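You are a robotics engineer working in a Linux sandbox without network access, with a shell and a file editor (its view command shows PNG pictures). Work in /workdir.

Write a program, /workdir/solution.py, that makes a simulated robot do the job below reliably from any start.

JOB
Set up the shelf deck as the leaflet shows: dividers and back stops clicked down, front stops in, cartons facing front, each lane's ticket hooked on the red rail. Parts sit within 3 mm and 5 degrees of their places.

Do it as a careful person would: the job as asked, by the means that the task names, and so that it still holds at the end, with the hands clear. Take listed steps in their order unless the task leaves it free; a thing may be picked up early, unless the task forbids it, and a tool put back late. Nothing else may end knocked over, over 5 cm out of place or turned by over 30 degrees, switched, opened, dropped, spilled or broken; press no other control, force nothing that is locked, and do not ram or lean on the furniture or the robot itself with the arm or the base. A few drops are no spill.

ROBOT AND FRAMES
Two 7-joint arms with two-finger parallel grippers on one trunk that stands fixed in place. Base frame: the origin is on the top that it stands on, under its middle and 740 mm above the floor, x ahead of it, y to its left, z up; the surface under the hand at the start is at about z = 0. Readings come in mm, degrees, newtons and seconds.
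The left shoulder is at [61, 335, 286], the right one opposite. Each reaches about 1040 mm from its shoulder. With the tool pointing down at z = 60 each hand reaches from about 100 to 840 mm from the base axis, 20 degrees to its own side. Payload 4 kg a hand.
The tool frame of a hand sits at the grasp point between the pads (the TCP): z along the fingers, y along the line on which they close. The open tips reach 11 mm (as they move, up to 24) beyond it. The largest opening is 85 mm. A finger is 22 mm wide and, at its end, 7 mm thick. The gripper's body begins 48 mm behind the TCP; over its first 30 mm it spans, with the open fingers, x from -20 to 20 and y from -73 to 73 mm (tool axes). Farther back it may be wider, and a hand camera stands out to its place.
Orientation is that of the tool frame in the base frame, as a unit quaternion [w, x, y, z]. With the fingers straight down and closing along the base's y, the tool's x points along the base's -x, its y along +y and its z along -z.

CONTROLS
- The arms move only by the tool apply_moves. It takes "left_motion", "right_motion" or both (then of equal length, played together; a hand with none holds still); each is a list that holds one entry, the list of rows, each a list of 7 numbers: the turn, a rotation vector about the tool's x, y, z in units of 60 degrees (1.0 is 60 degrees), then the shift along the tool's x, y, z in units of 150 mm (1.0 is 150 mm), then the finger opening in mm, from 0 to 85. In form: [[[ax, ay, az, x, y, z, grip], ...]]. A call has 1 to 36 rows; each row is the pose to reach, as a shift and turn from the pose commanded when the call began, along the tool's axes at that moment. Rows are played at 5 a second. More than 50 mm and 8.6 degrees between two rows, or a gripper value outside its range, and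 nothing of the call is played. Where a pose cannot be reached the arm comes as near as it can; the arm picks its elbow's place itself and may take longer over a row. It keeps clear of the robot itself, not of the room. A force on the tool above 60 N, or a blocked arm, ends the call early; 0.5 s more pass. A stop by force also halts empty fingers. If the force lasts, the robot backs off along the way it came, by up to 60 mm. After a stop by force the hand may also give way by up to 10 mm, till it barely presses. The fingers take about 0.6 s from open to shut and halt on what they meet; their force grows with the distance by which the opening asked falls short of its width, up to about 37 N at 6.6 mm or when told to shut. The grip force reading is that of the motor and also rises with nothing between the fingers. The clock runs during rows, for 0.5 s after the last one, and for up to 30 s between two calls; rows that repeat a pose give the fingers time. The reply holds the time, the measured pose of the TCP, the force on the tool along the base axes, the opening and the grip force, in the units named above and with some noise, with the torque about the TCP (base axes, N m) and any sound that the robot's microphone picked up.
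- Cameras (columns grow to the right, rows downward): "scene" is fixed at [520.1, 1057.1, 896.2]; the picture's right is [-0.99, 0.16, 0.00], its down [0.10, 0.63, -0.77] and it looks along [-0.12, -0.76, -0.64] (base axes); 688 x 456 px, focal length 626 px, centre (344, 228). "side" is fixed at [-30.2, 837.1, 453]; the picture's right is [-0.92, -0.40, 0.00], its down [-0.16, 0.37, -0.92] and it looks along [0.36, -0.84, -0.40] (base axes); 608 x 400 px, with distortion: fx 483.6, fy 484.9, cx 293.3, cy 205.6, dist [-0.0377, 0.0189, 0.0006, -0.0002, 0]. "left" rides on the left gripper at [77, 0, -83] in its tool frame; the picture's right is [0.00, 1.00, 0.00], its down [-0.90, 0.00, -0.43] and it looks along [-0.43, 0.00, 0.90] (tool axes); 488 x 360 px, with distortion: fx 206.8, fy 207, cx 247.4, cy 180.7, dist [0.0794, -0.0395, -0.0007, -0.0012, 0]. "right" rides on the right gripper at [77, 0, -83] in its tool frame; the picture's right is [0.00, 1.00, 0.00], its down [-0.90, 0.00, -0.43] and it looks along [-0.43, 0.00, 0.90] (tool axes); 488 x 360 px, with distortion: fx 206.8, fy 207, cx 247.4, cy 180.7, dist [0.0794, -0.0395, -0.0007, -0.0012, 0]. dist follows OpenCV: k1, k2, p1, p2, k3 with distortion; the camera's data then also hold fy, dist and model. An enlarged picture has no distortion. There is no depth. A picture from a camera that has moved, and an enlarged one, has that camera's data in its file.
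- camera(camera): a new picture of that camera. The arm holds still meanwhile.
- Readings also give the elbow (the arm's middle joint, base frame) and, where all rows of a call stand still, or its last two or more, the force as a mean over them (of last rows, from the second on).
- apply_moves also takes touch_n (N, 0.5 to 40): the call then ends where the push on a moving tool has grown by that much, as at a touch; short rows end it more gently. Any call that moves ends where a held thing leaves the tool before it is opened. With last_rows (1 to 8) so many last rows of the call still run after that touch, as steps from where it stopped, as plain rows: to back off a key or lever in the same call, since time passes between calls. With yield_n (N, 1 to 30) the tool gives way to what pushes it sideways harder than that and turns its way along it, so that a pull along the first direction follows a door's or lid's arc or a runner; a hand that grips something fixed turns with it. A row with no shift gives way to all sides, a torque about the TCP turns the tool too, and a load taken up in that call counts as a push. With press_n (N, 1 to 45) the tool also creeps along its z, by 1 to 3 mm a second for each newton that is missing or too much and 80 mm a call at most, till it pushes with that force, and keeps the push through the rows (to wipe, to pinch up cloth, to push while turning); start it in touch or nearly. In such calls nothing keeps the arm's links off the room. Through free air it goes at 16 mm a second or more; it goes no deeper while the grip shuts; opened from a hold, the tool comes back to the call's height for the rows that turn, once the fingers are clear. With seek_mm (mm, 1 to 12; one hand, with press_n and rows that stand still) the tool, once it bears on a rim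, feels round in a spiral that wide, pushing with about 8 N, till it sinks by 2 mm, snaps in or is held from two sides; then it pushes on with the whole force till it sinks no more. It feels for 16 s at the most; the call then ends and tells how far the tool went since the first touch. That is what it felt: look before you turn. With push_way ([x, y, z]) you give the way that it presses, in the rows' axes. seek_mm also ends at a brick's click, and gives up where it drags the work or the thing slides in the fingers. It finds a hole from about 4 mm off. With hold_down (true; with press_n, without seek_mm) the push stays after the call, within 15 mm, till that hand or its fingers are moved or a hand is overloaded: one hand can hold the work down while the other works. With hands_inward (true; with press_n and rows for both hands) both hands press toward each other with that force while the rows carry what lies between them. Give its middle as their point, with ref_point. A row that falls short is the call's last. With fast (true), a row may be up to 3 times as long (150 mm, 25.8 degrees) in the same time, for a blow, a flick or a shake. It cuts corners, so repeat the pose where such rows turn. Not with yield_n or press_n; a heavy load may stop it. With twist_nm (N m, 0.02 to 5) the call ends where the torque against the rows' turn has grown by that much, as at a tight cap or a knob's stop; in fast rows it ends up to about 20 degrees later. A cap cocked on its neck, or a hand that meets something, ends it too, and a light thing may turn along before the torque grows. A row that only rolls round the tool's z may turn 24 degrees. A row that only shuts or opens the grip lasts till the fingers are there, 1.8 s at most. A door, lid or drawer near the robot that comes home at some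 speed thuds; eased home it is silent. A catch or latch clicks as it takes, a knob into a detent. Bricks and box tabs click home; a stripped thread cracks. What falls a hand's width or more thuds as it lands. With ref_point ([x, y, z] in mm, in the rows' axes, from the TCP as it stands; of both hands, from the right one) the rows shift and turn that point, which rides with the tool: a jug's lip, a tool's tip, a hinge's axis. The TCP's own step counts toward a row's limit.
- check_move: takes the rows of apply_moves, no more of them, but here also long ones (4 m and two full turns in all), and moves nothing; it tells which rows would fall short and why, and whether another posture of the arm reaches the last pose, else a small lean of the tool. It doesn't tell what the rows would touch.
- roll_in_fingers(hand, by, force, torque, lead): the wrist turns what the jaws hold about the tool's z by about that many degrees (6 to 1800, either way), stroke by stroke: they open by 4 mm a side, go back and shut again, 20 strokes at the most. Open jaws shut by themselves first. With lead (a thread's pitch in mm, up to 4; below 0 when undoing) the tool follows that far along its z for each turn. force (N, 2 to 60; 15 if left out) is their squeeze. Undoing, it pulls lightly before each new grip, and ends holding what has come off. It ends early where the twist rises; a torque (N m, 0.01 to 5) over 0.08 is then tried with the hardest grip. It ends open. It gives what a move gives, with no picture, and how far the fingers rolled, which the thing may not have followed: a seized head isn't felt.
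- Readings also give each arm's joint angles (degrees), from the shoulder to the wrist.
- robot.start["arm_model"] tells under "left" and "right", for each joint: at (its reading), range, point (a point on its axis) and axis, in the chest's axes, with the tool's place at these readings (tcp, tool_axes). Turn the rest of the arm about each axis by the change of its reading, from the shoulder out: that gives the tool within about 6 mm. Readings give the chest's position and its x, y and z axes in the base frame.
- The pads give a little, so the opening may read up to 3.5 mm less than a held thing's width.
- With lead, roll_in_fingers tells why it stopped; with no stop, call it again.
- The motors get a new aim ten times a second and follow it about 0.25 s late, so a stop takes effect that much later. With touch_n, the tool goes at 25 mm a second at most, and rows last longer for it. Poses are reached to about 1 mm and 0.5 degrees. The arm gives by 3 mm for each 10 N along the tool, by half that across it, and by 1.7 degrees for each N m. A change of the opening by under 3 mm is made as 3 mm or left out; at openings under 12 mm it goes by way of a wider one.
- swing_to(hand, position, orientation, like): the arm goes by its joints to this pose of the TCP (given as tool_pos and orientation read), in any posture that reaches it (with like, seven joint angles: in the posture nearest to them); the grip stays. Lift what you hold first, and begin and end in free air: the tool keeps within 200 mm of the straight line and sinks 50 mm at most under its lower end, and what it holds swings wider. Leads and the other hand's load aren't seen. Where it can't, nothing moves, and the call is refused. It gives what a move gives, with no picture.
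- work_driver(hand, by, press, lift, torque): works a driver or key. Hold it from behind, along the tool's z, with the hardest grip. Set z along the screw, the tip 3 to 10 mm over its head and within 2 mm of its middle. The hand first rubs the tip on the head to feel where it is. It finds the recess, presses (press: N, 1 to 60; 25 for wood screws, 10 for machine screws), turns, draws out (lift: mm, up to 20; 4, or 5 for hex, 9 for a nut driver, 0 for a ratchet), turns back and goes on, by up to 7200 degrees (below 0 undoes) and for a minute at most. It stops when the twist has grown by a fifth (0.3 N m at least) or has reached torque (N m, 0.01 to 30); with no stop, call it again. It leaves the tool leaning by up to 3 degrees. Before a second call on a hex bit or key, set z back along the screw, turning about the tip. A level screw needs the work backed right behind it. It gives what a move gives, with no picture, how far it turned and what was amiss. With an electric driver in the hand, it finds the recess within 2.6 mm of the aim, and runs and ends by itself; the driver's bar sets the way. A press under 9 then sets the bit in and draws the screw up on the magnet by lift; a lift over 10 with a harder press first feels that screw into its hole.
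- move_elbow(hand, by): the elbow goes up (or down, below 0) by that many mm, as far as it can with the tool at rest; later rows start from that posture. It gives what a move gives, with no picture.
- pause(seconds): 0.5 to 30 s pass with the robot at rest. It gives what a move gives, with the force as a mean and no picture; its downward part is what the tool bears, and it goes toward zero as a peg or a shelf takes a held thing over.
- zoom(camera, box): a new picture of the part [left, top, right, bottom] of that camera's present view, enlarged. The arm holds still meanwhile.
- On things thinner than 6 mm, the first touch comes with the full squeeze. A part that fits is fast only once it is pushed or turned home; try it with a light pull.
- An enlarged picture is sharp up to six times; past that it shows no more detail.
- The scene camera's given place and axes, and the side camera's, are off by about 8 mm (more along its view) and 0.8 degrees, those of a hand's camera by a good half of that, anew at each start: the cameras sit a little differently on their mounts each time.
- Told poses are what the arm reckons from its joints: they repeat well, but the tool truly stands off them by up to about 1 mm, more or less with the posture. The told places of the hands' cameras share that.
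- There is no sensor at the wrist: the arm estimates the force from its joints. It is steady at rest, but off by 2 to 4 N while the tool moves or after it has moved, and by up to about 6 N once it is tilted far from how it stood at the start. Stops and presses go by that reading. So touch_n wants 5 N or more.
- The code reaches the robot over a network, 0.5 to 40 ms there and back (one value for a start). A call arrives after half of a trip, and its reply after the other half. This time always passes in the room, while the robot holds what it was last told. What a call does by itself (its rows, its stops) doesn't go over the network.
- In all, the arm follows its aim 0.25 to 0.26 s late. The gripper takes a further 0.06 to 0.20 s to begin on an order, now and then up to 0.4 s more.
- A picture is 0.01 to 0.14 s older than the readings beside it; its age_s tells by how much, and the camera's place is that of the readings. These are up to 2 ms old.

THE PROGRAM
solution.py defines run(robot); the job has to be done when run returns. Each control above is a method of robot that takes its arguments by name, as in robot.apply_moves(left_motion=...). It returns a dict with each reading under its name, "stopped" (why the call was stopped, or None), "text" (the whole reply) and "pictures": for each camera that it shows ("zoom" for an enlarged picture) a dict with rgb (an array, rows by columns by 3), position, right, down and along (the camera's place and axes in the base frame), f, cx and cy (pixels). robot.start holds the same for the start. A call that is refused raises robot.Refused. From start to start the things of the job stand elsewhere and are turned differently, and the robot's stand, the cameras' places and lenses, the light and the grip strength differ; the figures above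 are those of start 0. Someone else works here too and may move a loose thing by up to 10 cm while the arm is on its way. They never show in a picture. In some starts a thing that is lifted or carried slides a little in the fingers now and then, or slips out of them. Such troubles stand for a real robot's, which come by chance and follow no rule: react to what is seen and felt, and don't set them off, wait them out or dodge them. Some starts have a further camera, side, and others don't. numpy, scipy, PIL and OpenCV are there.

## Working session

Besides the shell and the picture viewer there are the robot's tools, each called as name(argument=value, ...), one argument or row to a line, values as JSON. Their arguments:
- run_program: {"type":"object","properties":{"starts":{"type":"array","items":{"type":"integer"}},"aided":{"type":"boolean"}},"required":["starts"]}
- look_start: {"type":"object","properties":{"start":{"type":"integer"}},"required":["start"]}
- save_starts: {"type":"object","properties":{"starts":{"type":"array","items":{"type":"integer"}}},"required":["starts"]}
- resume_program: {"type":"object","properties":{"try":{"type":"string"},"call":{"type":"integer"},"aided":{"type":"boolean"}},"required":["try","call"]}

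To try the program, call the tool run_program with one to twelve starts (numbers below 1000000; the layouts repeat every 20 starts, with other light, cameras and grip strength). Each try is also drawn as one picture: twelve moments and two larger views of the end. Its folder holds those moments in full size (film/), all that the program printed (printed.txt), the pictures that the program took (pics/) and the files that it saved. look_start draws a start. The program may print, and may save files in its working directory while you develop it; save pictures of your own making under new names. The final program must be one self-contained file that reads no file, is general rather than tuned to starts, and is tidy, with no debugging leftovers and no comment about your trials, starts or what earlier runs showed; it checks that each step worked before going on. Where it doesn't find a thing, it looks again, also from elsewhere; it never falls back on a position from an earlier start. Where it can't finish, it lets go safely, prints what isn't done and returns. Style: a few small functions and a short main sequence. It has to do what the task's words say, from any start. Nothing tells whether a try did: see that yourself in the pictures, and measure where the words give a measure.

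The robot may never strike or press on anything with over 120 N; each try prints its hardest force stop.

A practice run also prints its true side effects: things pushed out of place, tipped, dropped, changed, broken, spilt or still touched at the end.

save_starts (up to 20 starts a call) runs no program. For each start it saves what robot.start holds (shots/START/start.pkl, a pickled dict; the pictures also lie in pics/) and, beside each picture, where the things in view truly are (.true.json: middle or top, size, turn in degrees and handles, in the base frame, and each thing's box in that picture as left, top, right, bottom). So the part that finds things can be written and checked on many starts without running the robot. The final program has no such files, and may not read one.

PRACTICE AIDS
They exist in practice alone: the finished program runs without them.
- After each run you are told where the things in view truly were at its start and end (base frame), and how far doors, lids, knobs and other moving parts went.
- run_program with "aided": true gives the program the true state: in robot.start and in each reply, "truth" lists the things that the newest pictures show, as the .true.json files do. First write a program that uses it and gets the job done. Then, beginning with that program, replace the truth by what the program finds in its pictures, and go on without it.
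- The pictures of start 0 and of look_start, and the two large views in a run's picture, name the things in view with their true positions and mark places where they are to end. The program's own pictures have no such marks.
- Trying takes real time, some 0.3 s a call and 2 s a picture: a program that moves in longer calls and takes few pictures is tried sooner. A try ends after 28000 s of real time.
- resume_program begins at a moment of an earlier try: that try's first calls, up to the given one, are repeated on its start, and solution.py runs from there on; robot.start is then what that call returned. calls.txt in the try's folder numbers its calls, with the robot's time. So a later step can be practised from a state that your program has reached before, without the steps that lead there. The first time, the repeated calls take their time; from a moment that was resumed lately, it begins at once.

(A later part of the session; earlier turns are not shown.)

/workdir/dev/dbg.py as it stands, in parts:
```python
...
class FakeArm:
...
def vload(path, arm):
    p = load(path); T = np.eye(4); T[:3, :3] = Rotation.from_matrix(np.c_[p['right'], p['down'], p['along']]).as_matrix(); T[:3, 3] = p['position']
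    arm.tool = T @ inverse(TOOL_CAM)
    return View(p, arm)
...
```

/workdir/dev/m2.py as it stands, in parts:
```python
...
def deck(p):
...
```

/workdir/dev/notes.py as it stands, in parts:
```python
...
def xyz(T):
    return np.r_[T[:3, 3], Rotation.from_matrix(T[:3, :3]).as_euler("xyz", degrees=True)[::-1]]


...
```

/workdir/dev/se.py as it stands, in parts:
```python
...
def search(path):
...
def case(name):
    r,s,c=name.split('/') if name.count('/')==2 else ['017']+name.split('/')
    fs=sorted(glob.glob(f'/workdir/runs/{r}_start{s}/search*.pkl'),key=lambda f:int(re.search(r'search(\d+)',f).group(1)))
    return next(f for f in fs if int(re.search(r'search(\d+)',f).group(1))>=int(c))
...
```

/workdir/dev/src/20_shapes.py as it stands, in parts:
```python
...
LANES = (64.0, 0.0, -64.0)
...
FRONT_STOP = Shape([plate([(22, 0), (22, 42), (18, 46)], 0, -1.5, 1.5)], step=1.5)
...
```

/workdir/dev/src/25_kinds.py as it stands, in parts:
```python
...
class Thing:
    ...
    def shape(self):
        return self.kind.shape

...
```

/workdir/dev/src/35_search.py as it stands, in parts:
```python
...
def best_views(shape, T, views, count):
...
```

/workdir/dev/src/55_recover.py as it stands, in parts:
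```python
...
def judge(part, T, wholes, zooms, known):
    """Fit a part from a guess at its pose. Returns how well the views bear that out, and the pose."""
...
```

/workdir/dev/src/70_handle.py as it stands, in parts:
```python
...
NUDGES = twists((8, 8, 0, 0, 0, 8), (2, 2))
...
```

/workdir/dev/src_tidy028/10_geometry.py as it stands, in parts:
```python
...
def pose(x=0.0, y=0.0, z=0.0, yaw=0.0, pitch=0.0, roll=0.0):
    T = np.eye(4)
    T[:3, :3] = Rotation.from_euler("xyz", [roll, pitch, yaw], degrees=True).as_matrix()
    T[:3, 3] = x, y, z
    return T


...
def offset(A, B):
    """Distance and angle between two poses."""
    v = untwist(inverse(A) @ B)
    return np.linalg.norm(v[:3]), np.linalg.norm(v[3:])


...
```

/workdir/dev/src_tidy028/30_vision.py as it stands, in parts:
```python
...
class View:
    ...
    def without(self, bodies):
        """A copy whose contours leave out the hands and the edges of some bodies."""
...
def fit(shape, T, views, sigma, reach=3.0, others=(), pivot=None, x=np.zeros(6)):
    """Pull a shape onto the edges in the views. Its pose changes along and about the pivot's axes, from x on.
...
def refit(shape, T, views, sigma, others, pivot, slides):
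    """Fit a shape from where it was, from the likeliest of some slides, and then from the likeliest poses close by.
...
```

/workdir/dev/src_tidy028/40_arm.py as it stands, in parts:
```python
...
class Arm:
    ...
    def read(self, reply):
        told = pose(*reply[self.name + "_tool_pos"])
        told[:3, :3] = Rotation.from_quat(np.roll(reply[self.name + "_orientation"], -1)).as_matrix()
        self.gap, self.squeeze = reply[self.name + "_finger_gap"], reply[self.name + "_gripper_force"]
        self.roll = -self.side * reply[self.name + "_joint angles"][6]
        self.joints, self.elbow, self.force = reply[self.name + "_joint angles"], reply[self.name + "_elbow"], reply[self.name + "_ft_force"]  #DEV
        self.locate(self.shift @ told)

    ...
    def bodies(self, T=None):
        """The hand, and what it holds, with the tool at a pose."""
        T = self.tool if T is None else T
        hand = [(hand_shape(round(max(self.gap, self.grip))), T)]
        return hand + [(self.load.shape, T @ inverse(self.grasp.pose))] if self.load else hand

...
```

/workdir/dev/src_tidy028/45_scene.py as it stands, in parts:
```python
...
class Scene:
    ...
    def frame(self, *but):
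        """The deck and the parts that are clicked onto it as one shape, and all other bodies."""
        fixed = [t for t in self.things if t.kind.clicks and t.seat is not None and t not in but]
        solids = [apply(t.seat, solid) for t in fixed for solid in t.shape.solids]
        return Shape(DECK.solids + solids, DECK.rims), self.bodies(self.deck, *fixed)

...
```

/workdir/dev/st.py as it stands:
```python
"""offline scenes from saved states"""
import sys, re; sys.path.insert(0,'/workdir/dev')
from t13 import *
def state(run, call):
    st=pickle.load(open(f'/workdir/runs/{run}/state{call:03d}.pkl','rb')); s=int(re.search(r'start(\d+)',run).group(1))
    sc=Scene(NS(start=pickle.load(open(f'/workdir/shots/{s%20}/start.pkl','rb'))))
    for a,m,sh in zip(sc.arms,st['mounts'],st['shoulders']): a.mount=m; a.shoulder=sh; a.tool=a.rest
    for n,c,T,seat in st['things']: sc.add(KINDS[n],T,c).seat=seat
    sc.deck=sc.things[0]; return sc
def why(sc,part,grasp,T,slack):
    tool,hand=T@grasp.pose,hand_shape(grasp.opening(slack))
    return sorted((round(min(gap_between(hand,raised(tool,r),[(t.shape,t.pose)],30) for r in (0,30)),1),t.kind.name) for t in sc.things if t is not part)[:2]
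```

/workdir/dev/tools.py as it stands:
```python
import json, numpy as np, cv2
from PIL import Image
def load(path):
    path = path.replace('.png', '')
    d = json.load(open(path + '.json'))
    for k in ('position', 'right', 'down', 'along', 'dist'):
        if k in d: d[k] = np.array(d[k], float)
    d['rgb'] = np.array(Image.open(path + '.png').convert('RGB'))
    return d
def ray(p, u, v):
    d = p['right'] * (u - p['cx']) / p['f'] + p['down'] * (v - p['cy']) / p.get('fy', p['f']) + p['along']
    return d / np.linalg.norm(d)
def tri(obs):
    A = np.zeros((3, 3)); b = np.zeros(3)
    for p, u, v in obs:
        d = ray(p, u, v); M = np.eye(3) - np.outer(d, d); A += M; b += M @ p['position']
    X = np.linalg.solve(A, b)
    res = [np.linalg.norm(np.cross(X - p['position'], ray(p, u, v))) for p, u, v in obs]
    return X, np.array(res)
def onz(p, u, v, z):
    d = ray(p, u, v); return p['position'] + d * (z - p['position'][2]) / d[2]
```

View /workdir/view/a.png

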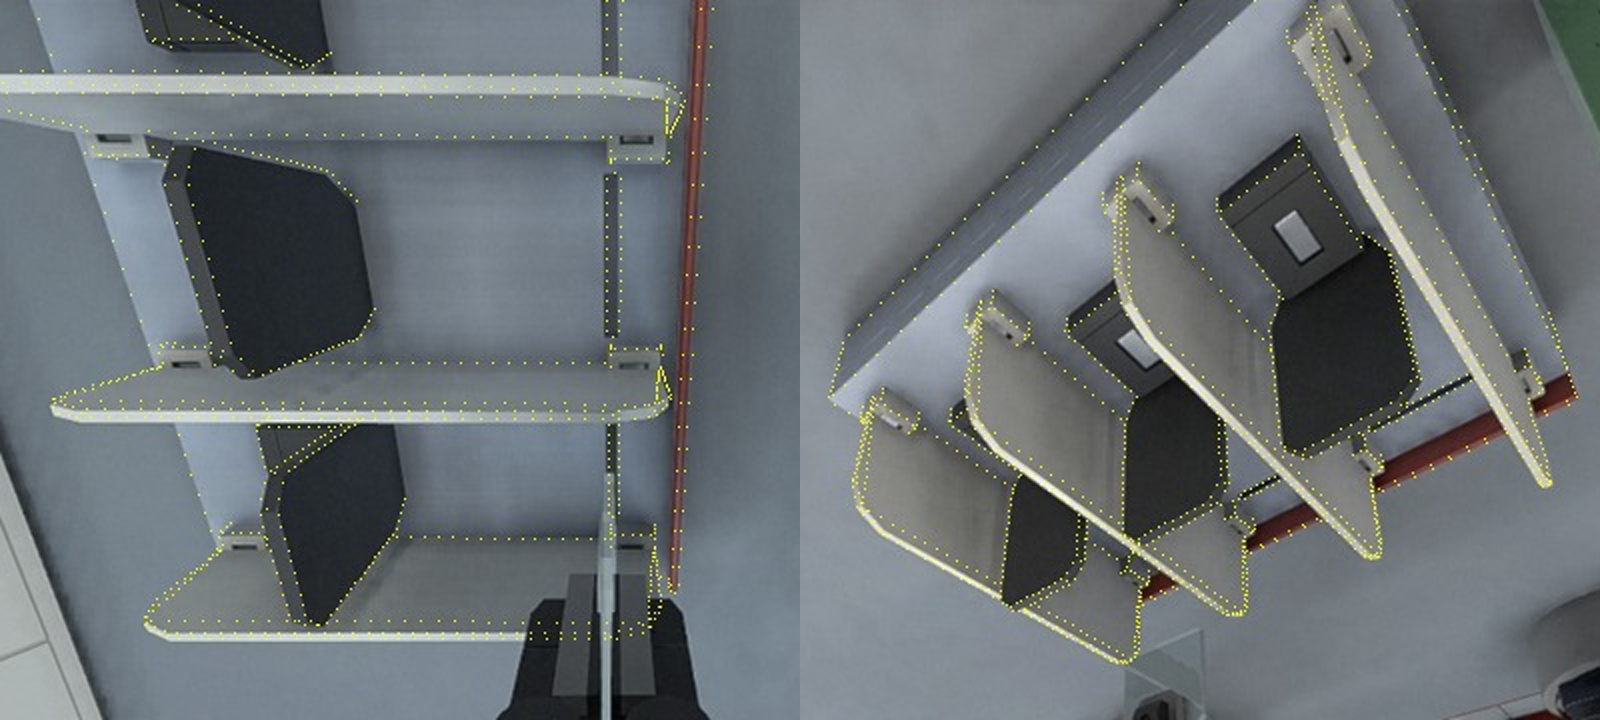

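```bash
cd /workdir; cat dev/src/50_survey.py; awk '{c=substr($2,2)+0} c<=73' runs/033_start88/log.txt | grep -v -E " go |option|check" | cut -c1-220 | head -30
```

```text
# ---------------------------------------------------------------- finding the things

# Places of the tool (x, y, z, turn) for looking round, in the deck's frame, and whether the deck is in full view.
LOOKOUTS = {
    "left": [(-20, 50, 300, 0, True), (60, -30, 220, 90, True), (20, 130, 280, 180, True), (-20, 0, 220, 270, True),
             (10, 330, 280, 250, False), (30, 290, 280, 100, False)],
    "right": [(70, -340, 300, 110, False), (60, -30, 220, 90, True), (20, -130, 280, 180, True),
              (-70, -240, 300, -160, False), (150, -220, 300, -90, False), (-20, 0, 220, -90, True),
              (0, -130, 280, -10, True), (100, -300, 300, -40, False)]}
UPRIGHT = [np.eye(4)]
LANE_COLOURS = ("pink", "green", "blue")


def surroundings(point, radius):
    return point[0] - radius, point[0] + radius, point[1] - radius, point[1] + radius


def spot_deck(views, point, radius):
    """The deck's pose near a point, or None."""
    if views:
        guesses = edge_guesses(DECK, views[:3], surroundings(point, radius), UPRIGHT, range(-32, 33, 4), 8)
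        for merit, T in candidates(DECK, *guesses, views, 2, sigma=(10, 10, 10, 1, 1, 5), reach=8):
            note("deck", merit, T)  #DEV
            if merit > 0.3:
                return pose(*T[:2, 3], yaw=heading(T))


def find_deck(scene, arm):
    for x, y in ((330, 120), (400, -80), (450, 300), (520, 100)):
        if get_to(scene, arm, pose(x, y, 300) @ DOWN) and (T := spot_deck([arm.look()], (x, y), 180)) is not None:
            return scene.add(DECKS, T)
    raise Failed("the deck is not in sight")


def calibrate(arm, views, deck):
    """Work out how a hand's camera sits on its mount from views all round the deck. Returns the deck's pose."""
    def errors(x, edges):
        return [e.errors(deck @ twist(x[6:]), e.view.told @ twist(x[:6])) for e in edges]

    x, sigma = np.zeros(12), (6, 6, 6, 0.6, 0.6, 0.6, 20, 20, 0.3, 0.05, 0.05, 3)
    for radius, step in ((20, 4), (8, 2), (0, 2)):
        edges, T = [], deck @ twist(x[6:])
        for view in views:
            near = np.arange(-radius, radius + 1, step)
            poses = spread_over(T[0, 3] + near, T[1, 3] + near, [heading(T)])
            best = poses[edge_scores(DECK, poses, view, step).argmax()]
            edges.append(Edges(DECK, fit(DECK, best, [view], (10, 10, 10, 1, 1, 1), 1.5 * step)[0], view, 0.7))
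        for spread in (10, 2, 0.3):
            x = solve(lambda v: np.concatenate(errors(v, edges)), x, sigma, spread)
        arm.mount = twist(x[:6])
    misses = [np.median(np.abs(e)) if len(e) else np.inf for e in errors(x, edges)]
    note("mount", arm.name, x[:6], deck @ twist(x[6:]), misses)  #DEV
    if sum(miss < 0.4 for miss in misses) < 3:
        raise Failed(f"the views of the {arm.name} camera do not agree")
    return deck @ twist(x[6:])


def look_round(scene, arm):
    """Whole views of the work from many sides, taken with a camera that is calibrated on the way."""
    views, close = [], []
    for x, y, z, turn, sees_deck in LOOKOUTS[arm.name]:
        if go(scene, arm, scene.deck.pose @ pose(x, y, z, turn) @ DOWN):
            views.append(arm.look())
            if sees_deck:
                close.append(arm.look(scene.deck.corners, 25))
    scene.deck.pose = calibrate(arm, close, scene.deck.pose)
    return views


def look_about(scene, point, radius, turn=0):
    """Whole views of a place from several sides, and views enlarged to a radius round it."""
    wholes, zooms = [], []
    for tilt, arm in itertools.product((25, 45), [arm for arm in scene.nearest_first(point) if not arm.load]):
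        spots = [arm.viewpoint(point, azimuth + turn, tilt, 250 + radius / 2) for azimuth in range(0, 360, 60)]
        spots = [T for T in spots if arm.strain(T) < 8 and gap_between(hand_shape(85), T, scene.bodies(), 15) >= 15]
        for T in sorted(spots, key=lambda T: arm.wrist(T)[1]):
            if len(wholes) < 5 and get_to(scene, arm, T):
                wholes.append(arm.look())
                zooms.append(arm.look([point], radius))
    return wholes, zooms


def leaflet_options(views, area, known):
    """The leaflet's merit and pose. Its panels look much alike, so it is tried all along its line."""
    sigma, middle = (10, 10, 0, 0, 0, 3), pose(np.mean(area[:2]), np.mean(area[2:]))
    guesses = edge_guesses(LEAFLET, best_views(LEAFLET, middle, views, 3), area, UPRIGHT, range(-25, 26, 3), 10)
    for _, T in candidates(LEAFLET, *guesses, views, 3, known, sigma, 10)[:1]:
        for reach in (8, 5):
            close, poses = best_views(LEAFLET, T, views, 6), T @ spread_over([0], range(-210, 211, 3), [0])
            scores = np.mean([edge_scores(LEAFLET, poses, view, 3, 200) for view in close], axis=0)
            T, quality = fit(LEAFLET, poses[scores.argmax()], close, sigma, reach, known)
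        yield quality * np.sqrt(scores.max()), T


def spot(kind, colour, count, views, area, rests, known):
    """The poses of up to so many things of a kind, other than the known ones."""
    found = []
    if kind is LEAFLETS:
        options = leaflet_options(views, area, known)
    elif colour is None:
        guesses = edge_guesses(kind.shape, views[:4], area, rests, range(0, 360, 10), 4)
        options = candidates(kind.shape, *guesses, views, 8, known)
    else:
        guesses = colour_guesses(kind.shape, colour, views, area, rests, known)
        options = candidates(kind.shape, *guesses, views, 2 * count + 3, known)
    for merit, T in options:
        inside = apply(T, kind.shape.probes[0])
        overlaps = [shape.distance(apply(inverse(U), inside)) < 3 * (shape is kind.shape) for shape, U in known]
        apart = all(overlap.mean() < 0.25 for overlap in overlaps)
        note("   option", kind.name, colour, merit, T, apart) if apart else None  #DEV
        if apart and merit > 0.3 and len(found) < count:
            found.append(T)
            known.append((kind.shape, T))
    return found


def find(scene, kind, colour, count, views, area, rests):
    """Add so many things of a kind to the scene. Where the views don't show them, look again from elsewhere."""
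    found = []
    for attempt in range(3):
        poses = spot(kind, colour, count - len(found), views, area, rests, scene.bodies())
        found += [scene.add(kind, T, colour) for T in poses]
        if len(found) == count:
            return found
        x0, x1, y0, y1 = area
        for y in np.linspace(y0, y1, 2 * round((y1 - y0) / 400) + 1)[1::2] if attempt < 2 else ():
            views += look_about(scene, ((x0 + x1) / 2, y, 30), 150 - 80 * attempt, 30 * attempt)[0]
    raise Failed(f"a {kind.name} is not in sight")


def face_front(scene, thing, views):
    """Flip a thing's frame to agree with its print in these and earlier views. Returns how sure that is."""
    poses = [thing.pose @ flip for flip in thing.kind.flips]
    if thing.proof is None:
        thing.proof = np.array([0.05 * T[0, 0] + 0.3 * T[2, 2] for T in poses])
    thing.proof += [print_match(thing, T, views, scene.bodies(thing)) for T in poses]
    best = thing.proof.argmax()
    thing.pose, thing.proof = poses[best], thing.proof[np.arange(len(poses)) ^ best]
    note("   print", thing.kind.name, thing.colour, thing.pose, best, thing.proof)  #DEV
    return thing.proof[0] - thing.proof[1:].max()


def make_sure_of_front(scene, thing, views):
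    """Tell a thing's front from its back, with closer looks where the views leave that in doubt."""
    sure = face_front(scene, thing, views)
    for arm, turn in itertools.product(scene.nearest_first(thing.middle), (0, 180, 35, -35, 145, -145)):
        T = arm.viewpoint(thing.middle, heading(thing.pose) + turn, 42, 330)
        if sure < 0.4 and not arm.load and arm.strain(T) < 5 and get_to(scene, arm, T):
            sure = face_front(scene, thing, [arm.look(thing.corners, 15)])


def lane_order(view, leaflet, others):
    """The colours of the lanes from left to right in the leaflet's pictures of the cartons, or None if unclear."""
    y, z = (a.ravel() for a in np.meshgrid(np.arange(-50, 50), np.arange(105, 163)))
    orders = set()
    for panel in (0, -135):
        points = apply(leaflet @ LEAFLET_FACE, np.c_[0 * y, y + panel, z])
        seen = view.shows(points, others)
        if seen.mean() > 0.8:
            tints = view.lookup(view.log, points[seen]) @ TINTS[:, 1:]
            tints -= np.median(tints, axis=0)
            masks = {c: (np.abs(tints - COLOURS[c][0][1:]) / COLOURS[c][1][1:] < 1.8).all(1) for c in LANE_COLOURS}
            note("   panel", panel, [(c, m.sum(), np.median(y[seen][m])) for c, m in masks.items()])  #DEV
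            if min(mask.sum() for mask in masks.values()) > 40:
                orders.add(tuple(sorted(masks, key=lambda c: -np.median(y[seen][masks[c]]))))
    return orders.pop() if len(orders) == 1 else None


def read_leaflet(scene, leaflet):
    panels = apply(leaflet.pose @ LEAFLET_FACE, box(0, 0, -190, 55, 100, 170))
    for arm, turn in itertools.product(scene.arms, (10, -10, 25)):
        if get_to(scene, arm, arm.viewpoint(panels.mean(0), heading(leaflet.pose) + turn, 45, 380)):
            order = lane_order(arm.look(panels, 40), leaflet.pose, scene.bodies(leaflet))
            if order:
                return order
    raise Failed("the leaflet cannot be read")


def take_stock(scene, views):
    """Find the leaflet, the racks and all the parts."""
    x, y = scene.deck.pose[:2, 3]
    table = x - 300, x + 340, y - 480, y + 480
    find(scene, LEAFLETS, None, 1, views, (x + 120, x + 330, y - 250, y + 250), UPRIGHT)
    for colour in LANE_COLOURS:
        find(scene, CARTONS, colour, 2, views, table, UPRIGHT)
    find(scene, DIVIDERS, "grey", 4, views, table, UPRIGHT)
    find(scene, BACK_STOPS, "black", 3, views, table, UPRIGHT + [pose(z=20, pitch=-90)])
    rack, = find(scene, SLOT_RACKS, "wood", 1, views, table, UPRIGHT)
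    for along in (-78, 0, 78):
        scene.add(FRONT_STOPS, rack.pose @ pose(0, along, RIDING_HEIGHTS[FRONT_STOPS]))
    rack, = find(scene, HOOK_RACKS, "wood", 1, views, table, UPRIGHT)
    hooked = [pose(z=RIDING_HEIGHTS[TICKETS])]
    tickets = [find(scene, TICKETS, c, 1, views, surroundings(rack.middle, 130), hooked)[0] for c in LANE_COLOURS]
    rack.pose = pose(*np.mean([t.middle for t in tickets], axis=0)[:2], yaw=heading(tickets[0].pose))


def survey(scene):
    """Find everything, and return the colours of the lanes from left to right."""
    scene.things = []
    for arm in sorted(scene.arms, key=lambda arm: -abs(arm.tool[1, 3])):
        arm.mount = np.eye(4)
        arm.swing_to_rest()
    scene.deck = find_deck(scene, scene.left)
    views = look_round(scene, scene.left)
    park(scene, scene.left)
    views += look_round(scene, scene.right)
    park(scene, scene.right)
    take_stock(scene, views)
    for thing in scene.things:
        if thing.kind.prints:
            make_sure_of_front(scene, thing, views)
    return read_leaflet(scene, scene.things[1])


def survey_until_done(scene):
    for _ in range(2):
        with contextlib.suppress(Failed):
            return survey(scene)
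        note("TROUBLE survey")  #DEV
        untangle(scene)
    return survey(scene)
  24 c7    21.9 deck 0.82 [348.3 66.1 6.4 0.02 -0.03 -0.28]
  51 c29   40.9 mount left [2.65 3.6 7.7 0.34 0.29 -0.03] [353.2 70.3 0.01 0.12 0.01 0.01] [0.18 0.21 0.16 0.19]
  56 c32   46.8   unwound left [3.3 -3.3 16.5 105.5 1.00 77.5 12.8]
  97 c62   69.3 mount right [-2.98 -1.82 -5.0 -0.16 -0.16 -0.02] [353.2 70.6 0.00 -0.10 0.00 0.02] [0.18 0.20 0.18 0.23]
 103 c65   76.9   unwound right [-7.5 -2.90 6.6 105.1 0.20 77.6 14.0]
 271 c67   79.4    print carton pink [384.4 -331.2 0.00 -7.6 0.00 0.00] 1 [0.53 0.12 -0.20 -0.62]
 272 c67   79.4    print carton pink [576.5 -190.8 0.00 18.5 0.00 0.00] 1 [1.16 -0.19 -0.11 -1.91]
 274 c67   79.4    print carton green [509.2 -333.0 0.00 -31.2 0.00 0.00] 0 [2.16 -0.82 0.09 -2.71]
 275 c67   79.4    print carton green [377.5 -97.0 0.00 0.44 0.00 0.00] 1 [0.81 0.00 -0.32 -0.85]
 276 c67   79.4    print carton blue [481.8 -127.0 0.00 34.7 0.00 0.00] 0 [0.92 -0.07 -0.08 -1.05]
 276 c67   79.4    print carton blue [432.0 -207.4 0.00 23.7 0.00 0.00] 0 [0.46 0.17 -0.43 -0.46]
 302 c70  113.3    print carton blue [432.0 -207.4 0.00 23.7 0.00 0.00] 0 [0.83 -0.02 -0.90 -0.78]
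 302 c70  113.3    print ticket pink [225.7 -188.2 20.0 6.1 0.00 0.00] 0 [0.35 -1.18]
 302 c70  113.3    print ticket green [233.7 -265.5 20.0 5.6 0.00 0.00] 0 [0.35 -0.28]
 302 c70  113.3    print ticket blue [217.7 -110.8 20.0 6.0 0.00 0.00] 0 [0.35 -0.32]
 309 c73  120.8    panel 0 [[pink 657 14.0] [green 285 2.00] [blue 379 -13.0]]
 309 c73  120.8    panel -135 [[pink 827 18.0] [green 369 5.0] [blue 503 -13.0]]
 310 c73  120.8 plan divider grey [347.5 304.7 0.00 -3.5 0.00 0.00] left total 0.32 w 3 pick [349.6 304.6 58.9 176.5 -10.0 0.00] put [355.5 166.6 92.9 179.9 -10.0 -0.02]  crowd 0.00 0.00
```

```bash
cd /workdir; for d in runs/033_start* runs/027_start*; do echo -n "$(basename $d) "; python3 - $d <<'E'
import sys,re,numpy as np
L=open(sys.argv[1]+'/log.txt').read().splitlines()
num=lambda s:[float(v) for v in re.findall(r'-?\d+\.?\d*',s)]
m=[num(l.split('mount')[1]) for l in L if ' mount ' in l]
b=[num(l.split('bearings')[1]) for l in L if ' bearings ' in l and 'no bear' not in l]
q=[v[1] for v in b]
a={s:[num(l.split('anchor')[1]) for l in L if 'anchor '+s in l] for s in('left','right')}
fs=[]
name=''
for l in L:
    if ' plan ' in l: name=l.split('plan ')[1][:10]
    if ' sits ' in l and name=='front stop': fs.append(num(l.split('sits')[1])[1])
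print('miss',[round(np.mean(v[-4:]),2) for v in m],'bear q %.2f min %.2f'%(np.median(q),min(q)),'anchor q',[round(float(np.median([v[0] for v in a[s]])),2) for s in a],'max shift',[np.abs([v[-3:] for v in a[s]]).max(0).round(1).tolist() for s in a],'fs',fs[:3])
E
done 2>&1 | sed 's/np.float64//g'; cat dev/src/40_arm.py
```

```text
033_start81 miss [(0.18), (0.22)] bear q 0.69 min 0.62 anchor q [0.73, 0.7] max shift [[0.3, 0.4, 0.7], [0.8, 0.4, 0.6]] fs [-0.46, -0.36, -0.26]
033_start82 miss [(0.21), (0.28)] bear q 0.57 min 0.45 anchor q [0.63, 0.56] max shift [[0.6, 0.6, 0.4], [1.4, 1.5, 1.1]] fs [0.23, -0.12, 0.31]
033_start83 miss [(0.22), (0.19)] bear q 0.66 min 0.58 anchor q [0.63, 0.69] max shift [[0.7, 0.6, 0.4], [0.9, 0.8, 0.1]] fs [-0.42, -0.77, -0.15]
033_start84 miss [(0.22), (0.15)] bear q 0.65 min 0.52 anchor q [0.67, 0.69] max shift [[0.5, 0.6, 0.8], [0.5, 1.1, 0.5]] fs [-0.23, -0.31, 0.48]
033_start85 miss [(0.26), (0.16)] bear q 0.62 min 0.55 anchor q [0.61, 0.67] max shift [[0.5, 0.7, 0.3], [0.5, 1.1, 0.6]] fs [0.02, -0.28, -0.49]
033_start86 miss [(0.15), (0.15)] bear q 0.67 min 0.60 anchor q [0.71, 0.69] max shift [[0.9, 0.4, 0.4], [0.7, 1.4, 0.4]] fs [0.2, -0.49, -0.54]
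033_start87 miss [(0.24), (0.16)] bear q 0.64 min 0.55 anchor q [0.65, 0.69] max shift [[1.0, 0.4, 0.4], [1.4, 2.2, 0.3]] fs [-0.6, -0.32, 0.09]
033_start88 miss [(0.18), (0.2)] bear q 0.67 min 0.51 anchor q [0.69, 0.7] max shift [[2.5, 3.3, 0.8], [2.6, 3.1, 0.6]] fs [-2.82]
033_start89 miss [(0.18), (0.26)] bear q 0.67 min 0.52 anchor q [0.68, 0.6] max shift [[0.9, 0.5, 0.3], [1.0, 0.6, 0.1]] fs [-0.33, -0.61, 0.41]
033_start90 miss [(0.19), (0.14)] bear q 0.66 min 0.51 anchor q [0.65, 0.72] max shift [[1.2, 0.6, 0.5], [1.0, 1.3, 0.9]] fs [-0.07, 0.1, -0.23]
033_start91 miss [(0.16), (0.17)] bear q 0.73 min 0.65 anchor q [0.76, 0.74] max shift [[0.9, 0.4, 1.0], [0.7, 0.7, 0.4]] fs [-0.67, -0.37]
033_start92 miss [(0.17), (0.19)] bear q 0.66 min 0.50 anchor q [0.67, 0.69] max shift [[2.0, 0.9, 0.7], [1.3, 1.2, 0.6]] fs [0.18, -0.18, -0.63]
027_start40 miss [(0.26), (0.18)] bear q 0.64 min 0.56 anchor q [0.59, 0.68] max shift [[1.2, 1.1, 0.5], [0.9, 0.7, 0.8]] fs [-0.2, -0.03, -0.29]
027_start42 miss [(0.29), (0.16)] bear q 0.66 min 0.58 anchor q [0.59, 0.73] max shift [[1.0, 2.1, 1.1], [1.3, 1.0, 0.4]] fs [-1.16, 0.37, -0.01]
027_start43 miss [(0.24), (0.16)] bear q 0.65 min 0.52 anchor q [0.62, 0.71] max shift [[1.0, 1.0, 0.6], [0.5, 1.2, 0.8]] fs [-0.53, -0.87, -0.5]
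027_start44 miss [(0.19), (0.17)] bear q 0.66 min 0.54 anchor q [0.65, 0.71] max shift [[0.9, 1.7, 0.4], [0.8, 1.3, 1.3]] fs [-0.29, 0.59, 0.03]
027_start45 miss [(0.16), (0.27)] bear q 0.62 min 0.51 anchor q [0.73, 0.6] max shift [[1.0, 0.5, 0.6], [1.1, 1.2, 0.7]] fs [0.1, 0.79, -0.3]
027_start46 miss [(0.15), (0.2)] bear q 0.64 min 0.56 anchor q [0.7, 0.63] max shift [[1.2, 1.1, 0.6], [1.4, 0.9, 0.8]] fs [-0.2, 0.73, -0.32]
027_start50 miss [(0.15), (0.22)] bear q 0.68 min 0.54 anchor q [0.76, 0.63] max shift [[0.9, 1.0, 0.4], [0.7, 1.8, 0.4]] fs [-0.2, 0.47, -0.5]
027_start51 miss [(0.18), (0.26)] bear q 0.63 min 0.53 anchor q [0.68, 0.61] max shift [[1.7, 0.8, 0.4], [1.8, 1.5, 0.5]] fs [0.37, 0.31, 0.23]
027_start52 miss [(0.17), (0.18)] bear q 0.67 min 0.56 anchor q [0.68, 0.69] max shift [[1.4, 1.1, 1.1], [0.5, 1.0, 0.3]] fs [-0.07, 0.18, 0.29]
027_start54 miss [(0.19), (0.17)] bear q 0.69 min 0.57 anchor q [0.7, 0.71] max shift [[1.0, 2.0, 0.6], [1.7, 1.0, 0.4]] fs [-0.3, -0.59, -0.64]
027_start57 miss [(0.16), (0.18)] bear q 0.71 min 0.55 anchor q [0.74, 0.73] max shift [[2.1, 1.7, 0.4], [1.0, 0.7, 1.0]] fs [0.64, -0.51, -0.26]
027_start59 miss [(0.22), (0.17)] bear q 0.66 min 0.54 anchor q [0.64, 0.7] max shift [[1.2, 1.0, 0.4], [0.8, 0.9, 0.9]] fs [-0.32, -0.16, 0.1]
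# ---------------------------------------------------------------- arms

DOWN = pose(pitch=180)
UPPER_ARM, FOREARM, WRIST = 421.0, 314.0, 310.0
ELBOW_UP = [0, 0, 0, 105, 0, 75, 0]


class Failed(Exception):
    """A step did not work."""


class Blocked(Failed):
    """No grasp does for a part as things stand."""


class Stuck(Failed):
    """An arm was held up on its way."""


class Unseen(Failed):
    """A thing is nowhere to be seen."""


class Missing(Failed):
    """A thing is not where it was thought to be."""

    def __init__(self, thing):
        super().__init__(f"a {thing.kind.name} is not where it was")
        self.thing = thing


def lean_and_turn(T):
    """A tool's lean from straight down, as a rotation vector, and its turn about its own axis."""
    axis = np.array([T[1, 2], -T[0, 2], 0])
    lean = np.degrees(np.arctan2(np.linalg.norm(axis), -T[2, 2])) * axis / (np.linalg.norm(axis) + 1e-12)
    return lean, heading(twist(np.r_[0, 0, 0, -lean]) @ T @ DOWN)


class Arm:
    def __init__(self, robot, name):
        self.robot, self.name, self.side = robot, name, 1 if name == "left" else -1
        self.other = self.load = self.grasp = None
        self.mishaps = []           # tool poses at which something went wrong
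        self.shift = np.eye(4)      # from the pose that the arm tells to the one that it has
        self.read(robot.start)
        self.shoulder = np.add(robot.start["chest position"], robot.start["arm_model"][name]["point"][1])
        self.rest = pose(340, 400 * self.side, 330, 180) @ DOWN
        self.aside = pose(300, 700 * self.side, 350, 180 + 45 * self.side) @ DOWN
        self.grip, self.mount, self.lens = 85.0, np.eye(4), robot.start["pictures"][name]
        self.eye = inverse(self.tool) @ camera_pose(self.lens)

    def read(self, reply):
        told = pose(*reply[self.name + "_tool_pos"])
        told[:3, :3] = Rotation.from_quat(np.roll(reply[self.name + "_orientation"], -1)).as_matrix()
        self.gap, self.squeeze = reply[self.name + "_finger_gap"], reply[self.name + "_gripper_force"]
        self.roll = -self.side * reply[self.name + "_joint angles"][6]
        self.joints, self.elbow, self.force = reply[self.name + "_joint angles"], reply[self.name + "_elbow"], reply[self.name + "_ft_force"]  #DEV
        self.locate(self.shift @ told)

    def locate(self, tool):
        self.tool = tool
        if self.load:
            self.load.pose = tool @ inverse(self.grasp.pose)

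    def correct(self, error):
        self.shift = error @ self.shift
        self.locate(error @ self.tool)

    def bodies(self, T=None):
        """The hand, and what it holds, with the tool at a pose."""
        T = self.tool if T is None else T
        hand = [(hand_shape(round(max(self.gap, self.grip))), T)]
        return hand + [(self.load.shape, T @ inverse(self.grasp.pose))] if self.load else hand

    def strain(self, T):
        """How awkward a pose is for this arm with its elbow up; endless where it is out of reach."""
        x, y, z = spine = (T[:3, 3] - np.outer([120, 220, WRIST], T[:3, 2])).T
        distance = np.linalg.norm(spine[:, -1] - self.shoulder)
        column = np.hypot(x - self.shoulder[0], abs(y) - abs(self.shoulder[1]))[z < 420].min(initial=999)
        trunk = np.hypot(x - 25 + z / 4, y).min()
        bend, roll = self.wrist(T)
        if not (255 < distance < 715 and 12 < bend < 112 and abs(roll) < 165 and column > 122 and trunk > 75):
            return np.inf
        excess = [(self.side * roll - 100) / 40, (-self.side * roll - 60) / 40, (bend - 90) / 15, (30 - bend) / 12,
                  (300 - distance) / 30, (distance - 620) / 60, (-self.side * T[1, 3] - 50) / 150,
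                  (160 - column) / 20, (130 - trunk) / 25]
        return (np.maximum(excess, 0) ** 2).sum()

    def risk(self, T):
        """The cost of a pose near those at which something went wrong; endless after two mishaps like it."""
        angles = [offset(mishap, T)[1] for mishap in self.mishaps if np.linalg.norm((mishap - T)[:2, 3]) < 40]
        alike = sum(angle < 25 for angle in angles)
        return 8 * alike + 4 * len(angles) if alike < 2 else np.inf

    def wrist(self, T):
        """The wrist's bend, and its roll from the middle of its range, with the elbow up."""
        reach = T[:3, 3] - WRIST * T[:3, 2] - self.shoulder
        distance = np.linalg.norm(reach)
        out = reach / distance
        up = np.array([0, 0, 1]) - out * out[2]
        cosine = min(max((distance ** 2 + FOREARM ** 2 - UPPER_ARM ** 2) / (2 * distance * FOREARM), -1), 1)
        x, y, z = (cosine * out - np.sqrt(1 - cosine ** 2) * up / np.linalg.norm(up)) @ T[:3, :3]
        return np.degrees([np.arctan2(np.hypot(x, y), z), np.arctan2(y, x)])

    def line(self, A, B, step=40.0):
        """Poses from A to B. The tool turns the way round that keeps the wrist off its stop."""
        (lean0, turn0), (lean1, turn1) = lean_and_turn(A), lean_and_turn(B)
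        options = []
        for turn in (turn1 - turn0) % 360 - np.array([0, 360]):
            shift, angle = B[:3, 3] - A[:3, 3], abs(turn) + np.linalg.norm(lean1 - lean0)
            count = int(max(np.linalg.norm(shift) / step, angle / 7.5)) + 1
            poses = [twist(np.r_[A[:3, 3] + t * shift, lean0 + t * (lean1 - lean0)]) @ pose(yaw=turn0 + t * turn) @ DOWN
                     for t in np.arange(count + 1) / count]
            if abs(turn) < 20:
                return poses[1:]
            rolls = np.unwrap([self.roll] + [self.wrist(T)[1] for T in poses], period=360)
            options.append((abs(rolls[-1]) > 180, abs(turn), poses[1:]))
        return min(options, key=lambda option: option[:2])[2]

    def motion(self, poses):
        scale = np.array([150, 150, 150, 60, 60, 60])
        rows = [[*np.roll(untwist(inverse(self.tool) @ T) / scale, 3).tolist(), float(self.grip)] for T in poses]
        return {self.name + "_motion": [rows]}

    def can_follow(self, poses):
        some = poses[::-len(poses) // 30][::-1]
        return self.name + " hand would fall short" not in self.robot.check_move(**self.motion(some))

    def holds(self):
        return self.squeeze > 3 and self.gap > 1.5

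    def follow(self, reply):
        """Take in the readings of both arms, and notice if a hand has lost its load."""
        for arm in (self.other, self):
            arm.read(reply)
        for arm in (self.other, self):
            if arm.load and not arm.holds():
                fallen, self.load, self.other.load = arm.load, None, None
                note("  SLIPPED", arm.tool, arm.gap, arm.squeeze)  #DEV
                raise Missing(fallen)
        return reply

    def play(self, poses, **options):
        """Move through poses, in as many calls as they need. Returns the last reply."""
        for k in range(0, len(poses), 35):
            rows = poses[k:k + 35]
            reply = self.follow(self.robot.apply_moves(**self.motion(rows + rows[-1:]), **options))
            if options and reply["stopped"]:
                break
            if reply["stopped"] or offset(self.tool, rows[-1])[0] > 25:
                note("  HELD", reply["text"][:400])  #DEV
                self.mishaps.append(poses[-1])
                raise Stuck(f"the {self.name} arm was held up")
        return reply

    def move(self, target, step=40.0, **options):
        return self.play(self.line(self.tool, target, step), **options)

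    def fingers(self, opening):
        self.grip = opening
        self.play([self.tool] * 2)

    def press(self, force, **options):
        """Push straight down with a force, and tell whether something clicked."""
        reply = self.play([self.tool] * 2, press_n=force, push_way=(-self.tool[2, :3]).tolist(), **options)
        return any(sound in str(reply.get("heard")) for sound in ("snap", "click"))

    def swing_to_rest(self):
        """Go to the pose of rest by the joints, which brings the elbow up."""
        if self.tool[2, 3] < self.rest[2, 3] - 20:
            self.move(raised(self.tool, self.rest[2, 3] - self.tool[2, 3]))
        place, turn = self.rest[:3, 3].tolist(), np.roll(Rotation.from_matrix(self.rest[:3, :3]).as_quat(), 1).tolist()
        with contextlib.suppress(self.robot.Refused):
            self.follow(self.robot.swing_to(hand=self.name, position=place, orientation=turn, like=ELBOW_UP))

    def viewpoint(self, point, azimuth, tilt, distance):
        """The tool's pose for a look at a point, tilted from straight down toward an azimuth."""
        camera = pose(*point, yaw=azimuth) @ pose(pitch=-tilt) @ pose(yaw=90, roll=180) @ pose(z=-distance)
        return camera @ inverse(self.eye)

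    def faces(self, point):
        """Whether a point lies before the camera, and near enough to be measured."""
        x, y, z = apply(inverse(self.tool @ self.eye), point)
        return np.hypot(x, y) < 1.2 * z and np.linalg.norm([x, y, z]) < 520

    def look(self, points=None, margin=0.0):
        """A whole picture, or one enlarged to some points with a margin in mm."""
        if points is None:
            return View(self.robot.camera(camera=self.name)["pictures"][self.name], self)
        lens, size = self.lens, np.array(self.lens["rgb"].shape[1::-1])
        q = apply(inverse(self.tool @ self.eye @ self.mount), points)
        q[:, 2] = np.maximum(q[:, 2], np.maximum(np.hypot(q[:, 0], q[:, 1]) / 1.5, 20))
        K = np.array([[lens["f"], 0, lens["cx"]], [0, lens.get("fy", lens["f"]), lens["cy"]], [0, 0, 1]])
        uv = cv2.projectPoints(q, np.zeros(3), np.zeros(3), K, np.array(lens.get("dist", [0.0] * 5)))[0].reshape(-1, 2)
        low, high = uv.min(0).clip(0, size), uv.max(0).clip(0, size)
        half = size / 2 * np.clip(((high - low + 2 * margin * lens["f"] / q[:, 2].mean()) / size).max(), 1 / 6, 1)
        middle = np.clip((low + high) / 2, half, size - half)
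        reply = self.robot.zoom(camera=self.name, box=[int(v) for v in (*(middle - half), *(middle + half))])
        return View(reply["pictures"]["zoom"], self)
```

```bash
cd /workdir/dev; cat > t55.py <<'E'
from se import *
for name in sys.argv[1:]:
    sc,t,views=search(case(name)); wholes,zooms=views[0::2],views[1::2]
    for lane in LANES:
        T=sc.deck.pose@pose(-62.1,lane,22)
        known=sc.bodies()
        w,z=([v.without(known) for v in vs] for vs in (wholes,zooms))
        m,U=judge(t,T,w,z,known)
        vs=best_views(t.shape,T,zooms,5)
        V,q=refit(t.shape,T,vs,(2,2,1,1,1,2),known,T@pose(*t.shape.middle),NUDGES)
        print(name,lane,'judge %.2f'%m,(U-T)[:3,3].round(1),'refit %.2f'%q,(V-T)[:3,3].round(1),round(offset(V,T)[1],1))
E
python3 t55.py 033/88/398 033/88/477; ls ../runs/033_start88/pics | sed -n 1,5p;  ls ../runs/033_start88/pics | grep -E "^(35[89]|36[01]|37[01])"; cat t13.py | head -30
```

```text
033/88/398 64.0 judge 0.13 [-0.5 -0.7  1. ] refit 0.58 [ 2.6 -1.2 -0. ] 1.5
033/88/398 0.0 judge 0.03 [ 3.4 -0.7  0.4] refit 0.52 [-8.5 -4.1 -0.1] 0.3
033/88/398 -64.0 judge 0.03 [ 2.6  0.4 -1.7] refit 0.46 [-6.7  2.3  1.3] 0.7
033/88/477 64.0 judge 0.13 [ 0.6 -0.9 -0.7] refit 0.75 [ 3.  -1.  -0.5] 0.6
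033/88/477 0.0 judge 0.06 [-1.   0.3  1.1] refit 0.57 [-2.6  1.9  0.4] 0.4
033/88/477 -64.0 judge 0.02 [-0.7  1.8 -1.6] refit 0.00 [ 0.  0. -0.] 0.0
000_left.json
000_left.png
000_right.json
000_right.png
000_scene.json
"""offline planning through all steps on the survey runs"""
import sys; sys.path.insert(0,'dev')
import dbg, warnings; warnings.filterwarnings('ignore')
from data import *
def show(v):
    if isinstance(v, np.ndarray) and v.shape == (4, 4): v = xyz(v)
    if isinstance(v, (np.ndarray, tuple, list)): return "[" + " ".join(show(a) for a in v) + "]"
    return "%.0f" % v if isinstance(v, (float, np.floating)) and abs(v)>=10 else "%.1f" % v if isinstance(v, (float, np.floating)) else str(v)
def nt(*a):
    if a[0]=='plan': print(' '.join(show(v) for v in a[1:]),end=' ')
dbg.note=nt
KINDS={k.name:k for k in vars(dbg).values() if isinstance(k,Kind)}
def scene_of(s):
    cache=f'view/things_{s}.pkl'
    sc=Scene(NS(start=pickle.load(open(f'shots/{s}/start.pkl','rb'))))
    if not os.path.exists(cache):
        D,w,z=survey(s); sc.deck=sc.add(DECKS,D[0]); take_stock(sc,w['left'][:6]+w['right'])
        pickle.dump([(t.kind.name,t.colour,t.pose) for t in sc.things],open(cache,'wb')); sc.things=[]
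    for n,c,T in pickle.load(open(cache,'rb')): sc.add(KINDS[n],T,c)
    sc.deck=sc.things[0]
    return sc
if __name__=='__main__':
  for s in map(int,sys.argv[1:]):
    sc=scene_of(s); print('==',s)
    for kind,colour,place in steps(LANE_COLOURS):
        seat=sc.deck.pose@place; t=time.time()
        parts = [t for t in sc.things if t.kind is kind and t.seat is None and colour in (None, t.colour)]
        goals = [(0, place)] + kind.two_sided * [(0, place @ HALF_TURN)] + kind.soft * [(6, raised(place, 14))]
        try: part=plan(sc,parts,goals).part
        except Failed as e: print(e,end=' '); part=parts[0]
```

```bash
cd /workdir; ls runs/033_start88/pics | wc -l; ls runs/033_start88/pics | tail -4; sed -n '366,375p' runs/033_start88/calls.txt | cut -c1-150; grep -c -E "zoom|camera" runs/033_start88/calls.txt;  head -374 runs/033_start88/calls.txt | grep -c -E "zoom|camera"; grep -n "def \|^import\|^from" dev/data.py dev/dbg.py | head -20
```

```text
910
997_left.json
997_left.png
998_zoom.json
998_zoom.png
366 535.6 s apply_moves
367 537.3 s apply_moves
368 538.8 s apply_moves
369 540.5 s apply_moves
370 540.6 s zoom
371 540.6 s zoom
372 543.7 s zoom
373 543.7 s zoom
374 544.5 s check_move
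375 547.8 s apply_moves
451
99
dev/data.py:2:import sys; sys.path.insert(0,'/workdir/dev')
dev/data.py:3:from dbg import *
dev/data.py:4:import t4, io, contextlib, re
dev/data.py:5:def survey(s, run='010'):
dev/dbg.py:2:import glob, json, os, sys, time, pickle
dev/dbg.py:6:def note(*a): pass
dev/dbg.py:7:def shot(*a): pass
dev/dbg.py:8:def keep(*a): pass
dev/dbg.py:9:def stash(*a): pass
dev/dbg.py:10:from tools import load
dev/dbg.py:11:from types import SimpleNamespace as NS
dev/dbg.py:15:    def __init__(s, mount=None, gap=85): s.mount = np.eye(4) if mount is None else mount; s.gap = gap; s.shift = np.eye(4); s.tool = np.eye(4); s.other = NS(gap=85, tool=pose(-2000, 0, -2000))
dev/dbg.py:16:def vload(path, arm):
dev/dbg.py:20:def overlay(view, items, hand=False, gamma=0.7, up=1):
dev/dbg.py:30:def sheet(ims, name, cols=4):
dev/dbg.py:35:def xyz(T): return np.r_[T[:3, 3], Rotation.from_matrix(T[:3, :3]).as_euler('xyz', degrees=True)[::-1]]
dev/dbg.py:36:def truth(s):
dev/dbg.py:41:def oldmount(m):
```

```bash
cd /workdir; sed -n 12,35p dev/dbg.py; ls runs/033_start88/pics | sort -n | awk -F_ '$1>=325 && $1<=380' | grep png | tr '\n' ' '; grep -E "zoom" runs/033_start88/calls.txt | awk '$1>=325 && $1<=375' | tr '\n' ';'; python3 -c "
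import json;print(json.load(open('runs/033_start88/pics/998_zoom.json')))"; ls runs/033_start88/state*
```

```text
np.set_printoptions(precision=2, suppress=True, linewidth=170)
TOOL_CAM = np.eye(4); TOOL_CAM[:3, :3] = Rotation.from_matrix(np.c_[[0, 1, 0], [-0.9022, 0, -0.4313], [-0.4313, 0, 0.9022]]).as_matrix(); TOOL_CAM[:3, 3] = [76.6, 0, -83.5]
class FakeArm:
    def __init__(s, mount=None, gap=85): s.mount = np.eye(4) if mount is None else mount; s.gap = gap; s.shift = np.eye(4); s.tool = np.eye(4); s.other = NS(gap=85, tool=pose(-2000, 0, -2000))
def vload(path, arm):
    p = load(path); T = np.eye(4); T[:3, :3] = Rotation.from_matrix(np.c_[p['right'], p['down'], p['along']]).as_matrix(); T[:3, 3] = p['position']
    arm.tool = T @ inverse(TOOL_CAM)
    return View(p, arm)
def overlay(view, items, hand=False, gamma=0.7, up=1):
    im = np.ascontiguousarray((255 * (view.rgb / 255.) ** gamma).astype(np.uint8))
    if up != 1: im = cv2.resize(im, None, fx=up, fy=up, interpolation=cv2.INTER_CUBIC)
    if hand: items = list(items) + [(*view.hands[0], (0, 255, 255))]
    for it in items:
        shape, T = it[:2]; col = it[2] if len(it) > 2 else (255, 255, 0)
        ok = shape.seen_from(apply(inverse(T), view.camera[:3, 3]))
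        for u, v in np.rint((view.project(apply(T, shape.points[ok])) + .5) * up - .5).astype(int):
            if 0 <= u < im.shape[1] and 0 <= v < im.shape[0]: im[v, u] = col
    return im
def sheet(ims, name, cols=4):
    ims = [i if i.ndim == 3 else np.dstack([i] * 3) for i in ims]
    ims = [i if i.dtype == np.uint8 else (np.clip(i, 0, 1) * 255).astype(np.uint8) for i in ims]
    while len(ims) % cols: ims.append(ims[0] * 0)
    cv2.imwrite(name, np.ascontiguousarray(np.vstack([np.hstack(ims[i:i + cols]) for i in range(0, len(ims), cols)])[..., ::-1]))
def xyz(T): return np.r_[T[:3, 3], Rotation.from_matrix(T[:3, :3]).as_euler('xyz', degrees=True)[::-1]]
336_zoom.png 337_zoom.png 362_zoom.png 364_zoom.png 365_zoom.png 366_zoom.png 375_zoom.png 376_zoom.png 377_zoom.png 378_zoom.png 325 460.4 s zoom;326 460.4 s zoom;327 463.1 s zoom;328 463.1 s zoom;337 475.3 s zoom;338 475.3 s zoom;339 478.4 s zoom;340 478.4 s zoom;350 491.7 s zoom;359 509.2 s zoom;360 509.2 s zoom;361 512.1 s zoom;362 512.1 s zoom;370 540.6 s zoom;371 540.6 s zoom;372 543.7 s zoom;373 543.7 s zoom;{'position': [160.3, 133.1, 299.7], 'right': [0.0001, 1.0, 0.0017], 'down': [0.9067, -0.0009, 0.4217], 'along': [0.4217, 0.0014, -0.9067], 'f': 456.1, 'cx': 250.5, 'cy': 182.1, 'age_s': 0.135}
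runs/033_start88/state073.pkl
runs/033_start88/state102.pkl
runs/033_start88/state1345.pkl
runs/033_start88/state135.pkl
runs/033_start88/state169.pkl
runs/033_start88/state203.pkl
runs/033_start88/state239.pkl
runs/033_start88/state282.pkl
runs/033_start88/state340.pkl
runs/033_start88/state649.pkl
runs/033_start88/state702.pkl
runs/033_start88/state732.pkl
runs/033_start88/state743.pkl
runs/033_start88/state763.pkl
runs/033_start88/state773.pkl
runs/033_start88/state859.pkl
```

```bash
cd /workdir/dev; cat > t56.py <<'E'
from st import *
run='033_start88'
L=[l.split() for l in open(f'/workdir/runs/{run}/calls.txt') if l[0].isdigit()]
pics=sorted([f for f in glob.glob(f'/workdir/runs/{run}/pics/*.png') if not os.path.basename(f).startswith('000')],key=lambda f:int(os.path.basename(f).split('_')[0]))
calls=[int(l[0]) for l in L if l[-1] in('zoom','camera')]
print(len(pics),len(calls)); P=dict(zip(calls,pics))
sc=state(run,340); frame,others=sc.frame(); st=pickle.load(open(f'/workdir/runs/{run}/state340.pkl','rb'))
true=pose(353,70,0); ims=[]
for c,k in((337,0),(338,1),(359,0),(360,1),(370,0),(371,1),(372,0),(373,1)):
    v=vload(P[c],FakeArm(st['mounts'][k],3 if c==359 else 85))
    res=[]
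    for dx in(-4,-2,0,2,4):
        T,q=fit(frame,pose(dx)@true,[v],(2,2,0.3,0,0,0.3),2.5,others); res.append((round(q,2),(xyz(T)-xyz(true))[:4].round(1).tolist()))
    print(c,os.path.basename(P[c]),sorted(set(map(str,res))))
    if c>=372:
        S=true@pose(-62.1,64,22); T,q=refit(FRONT_STOP,S,[v],(2,2,1,1,1,2),others+[(frame,true)],S@pose(*FRONT_STOP.middle),NUDGES); print('  fs',round(q,2),xyz(T)-xyz(S))
E
python3 t56.py 2>&1 | sed 's/np.float64//g'
```

```text
451 451
337 375_zoom.png ['((0.48), [2.8, -0.3, 0.3, 0.0])', '((0.65), [-0.6, -0.4, 0.3, -0.0])', '((0.66), [-0.4, -0.4, 0.4, -0.0])', '((0.67), [-0.3, -0.3, 0.4, -0.0])']
338 376_zoom.png ['((0.44), [-2.5, -0.0, 0.1, -0.1])', '((0.45), [-3.1, -0.0, -0.0, -0.1])', '((0.52), [4.7, -0.3, 0.1, -0.1])', '((0.68), [0.8, -0.0, 0.1, -0.1])', '((0.69), [0.8, -0.0, 0.1, -0.1])']
359 398_zoom.png ['((0.37), [3.4, 1.0, 0.1, 0.2])', '((0.38), [-3.9, 0.7, 0.1, -0.4])', '((0.7), [-0.4, 1.3, 0.0, 0.1])', '((0.7), [-0.4, 1.3, 0.1, 0.1])']
360 399_zoom.png ['((0.45), [3.0, 0.3, 0.1, -0.1])', '((0.48), [-3.2, 0.7, -0.1, -0.0])', '((0.7), [-0.6, 0.4, 0.3, -0.1])', '((0.7), [-0.9, 0.4, 0.1, -0.2])']
370 411_zoom.png ['((0.39), [-3.5, 0.9, 0.1, -0.1])', '((0.4), [2.5, 1.1, 0.2, 0.3])', '((0.4), [2.7, 1.0, 0.2, 0.4])', '((0.69), [-1.2, 1.3, 0.2, 0.4])']
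371 412_zoom.png ['((0.45), [2.3, 0.4, 0.0, 0.0])', '((0.47), [2.4, 0.4, 0.1, 0.0])', '((0.69), [-1.6, 0.6, 0.0, 0.1])', '((0.7), [-1.5, 0.5, 0.1, 0.1])', '((0.7), [-1.6, 0.5, 0.0, 0.1])']
372 413_zoom.png ['((0.51), [2.0, 0.7, 0.0, -0.1])', '((0.52), [2.1, 0.7, 0.0, -0.0])', '((0.58), [-4.4, 0.7, 0.0, 0.0])', '((0.74), [-1.4, 0.8, 0.0, 0.1])', '((0.75), [-1.4, 0.8, 0.0, 0.0])']
  fs 0.9 [ 1.32  0.28  0.08  0.22  0.15 -0.  ]
373 414_zoom.png ['((0.5), [2.6, 0.7, 0.1, 0.0])', '((0.67), [-1.3, 0.4, 0.0, 0.0])', '((0.67), [-1.3, 0.4, 0.1, 0.0])', '((0.67), [-1.5, 0.5, -0.1, 0.0])', '((0.68), [-1.4, 0.4, -0.0, 0.0])']
  fs 0.77 [ 0.77 -0.29 -0.31  0.11  0.23 -0.12]
```

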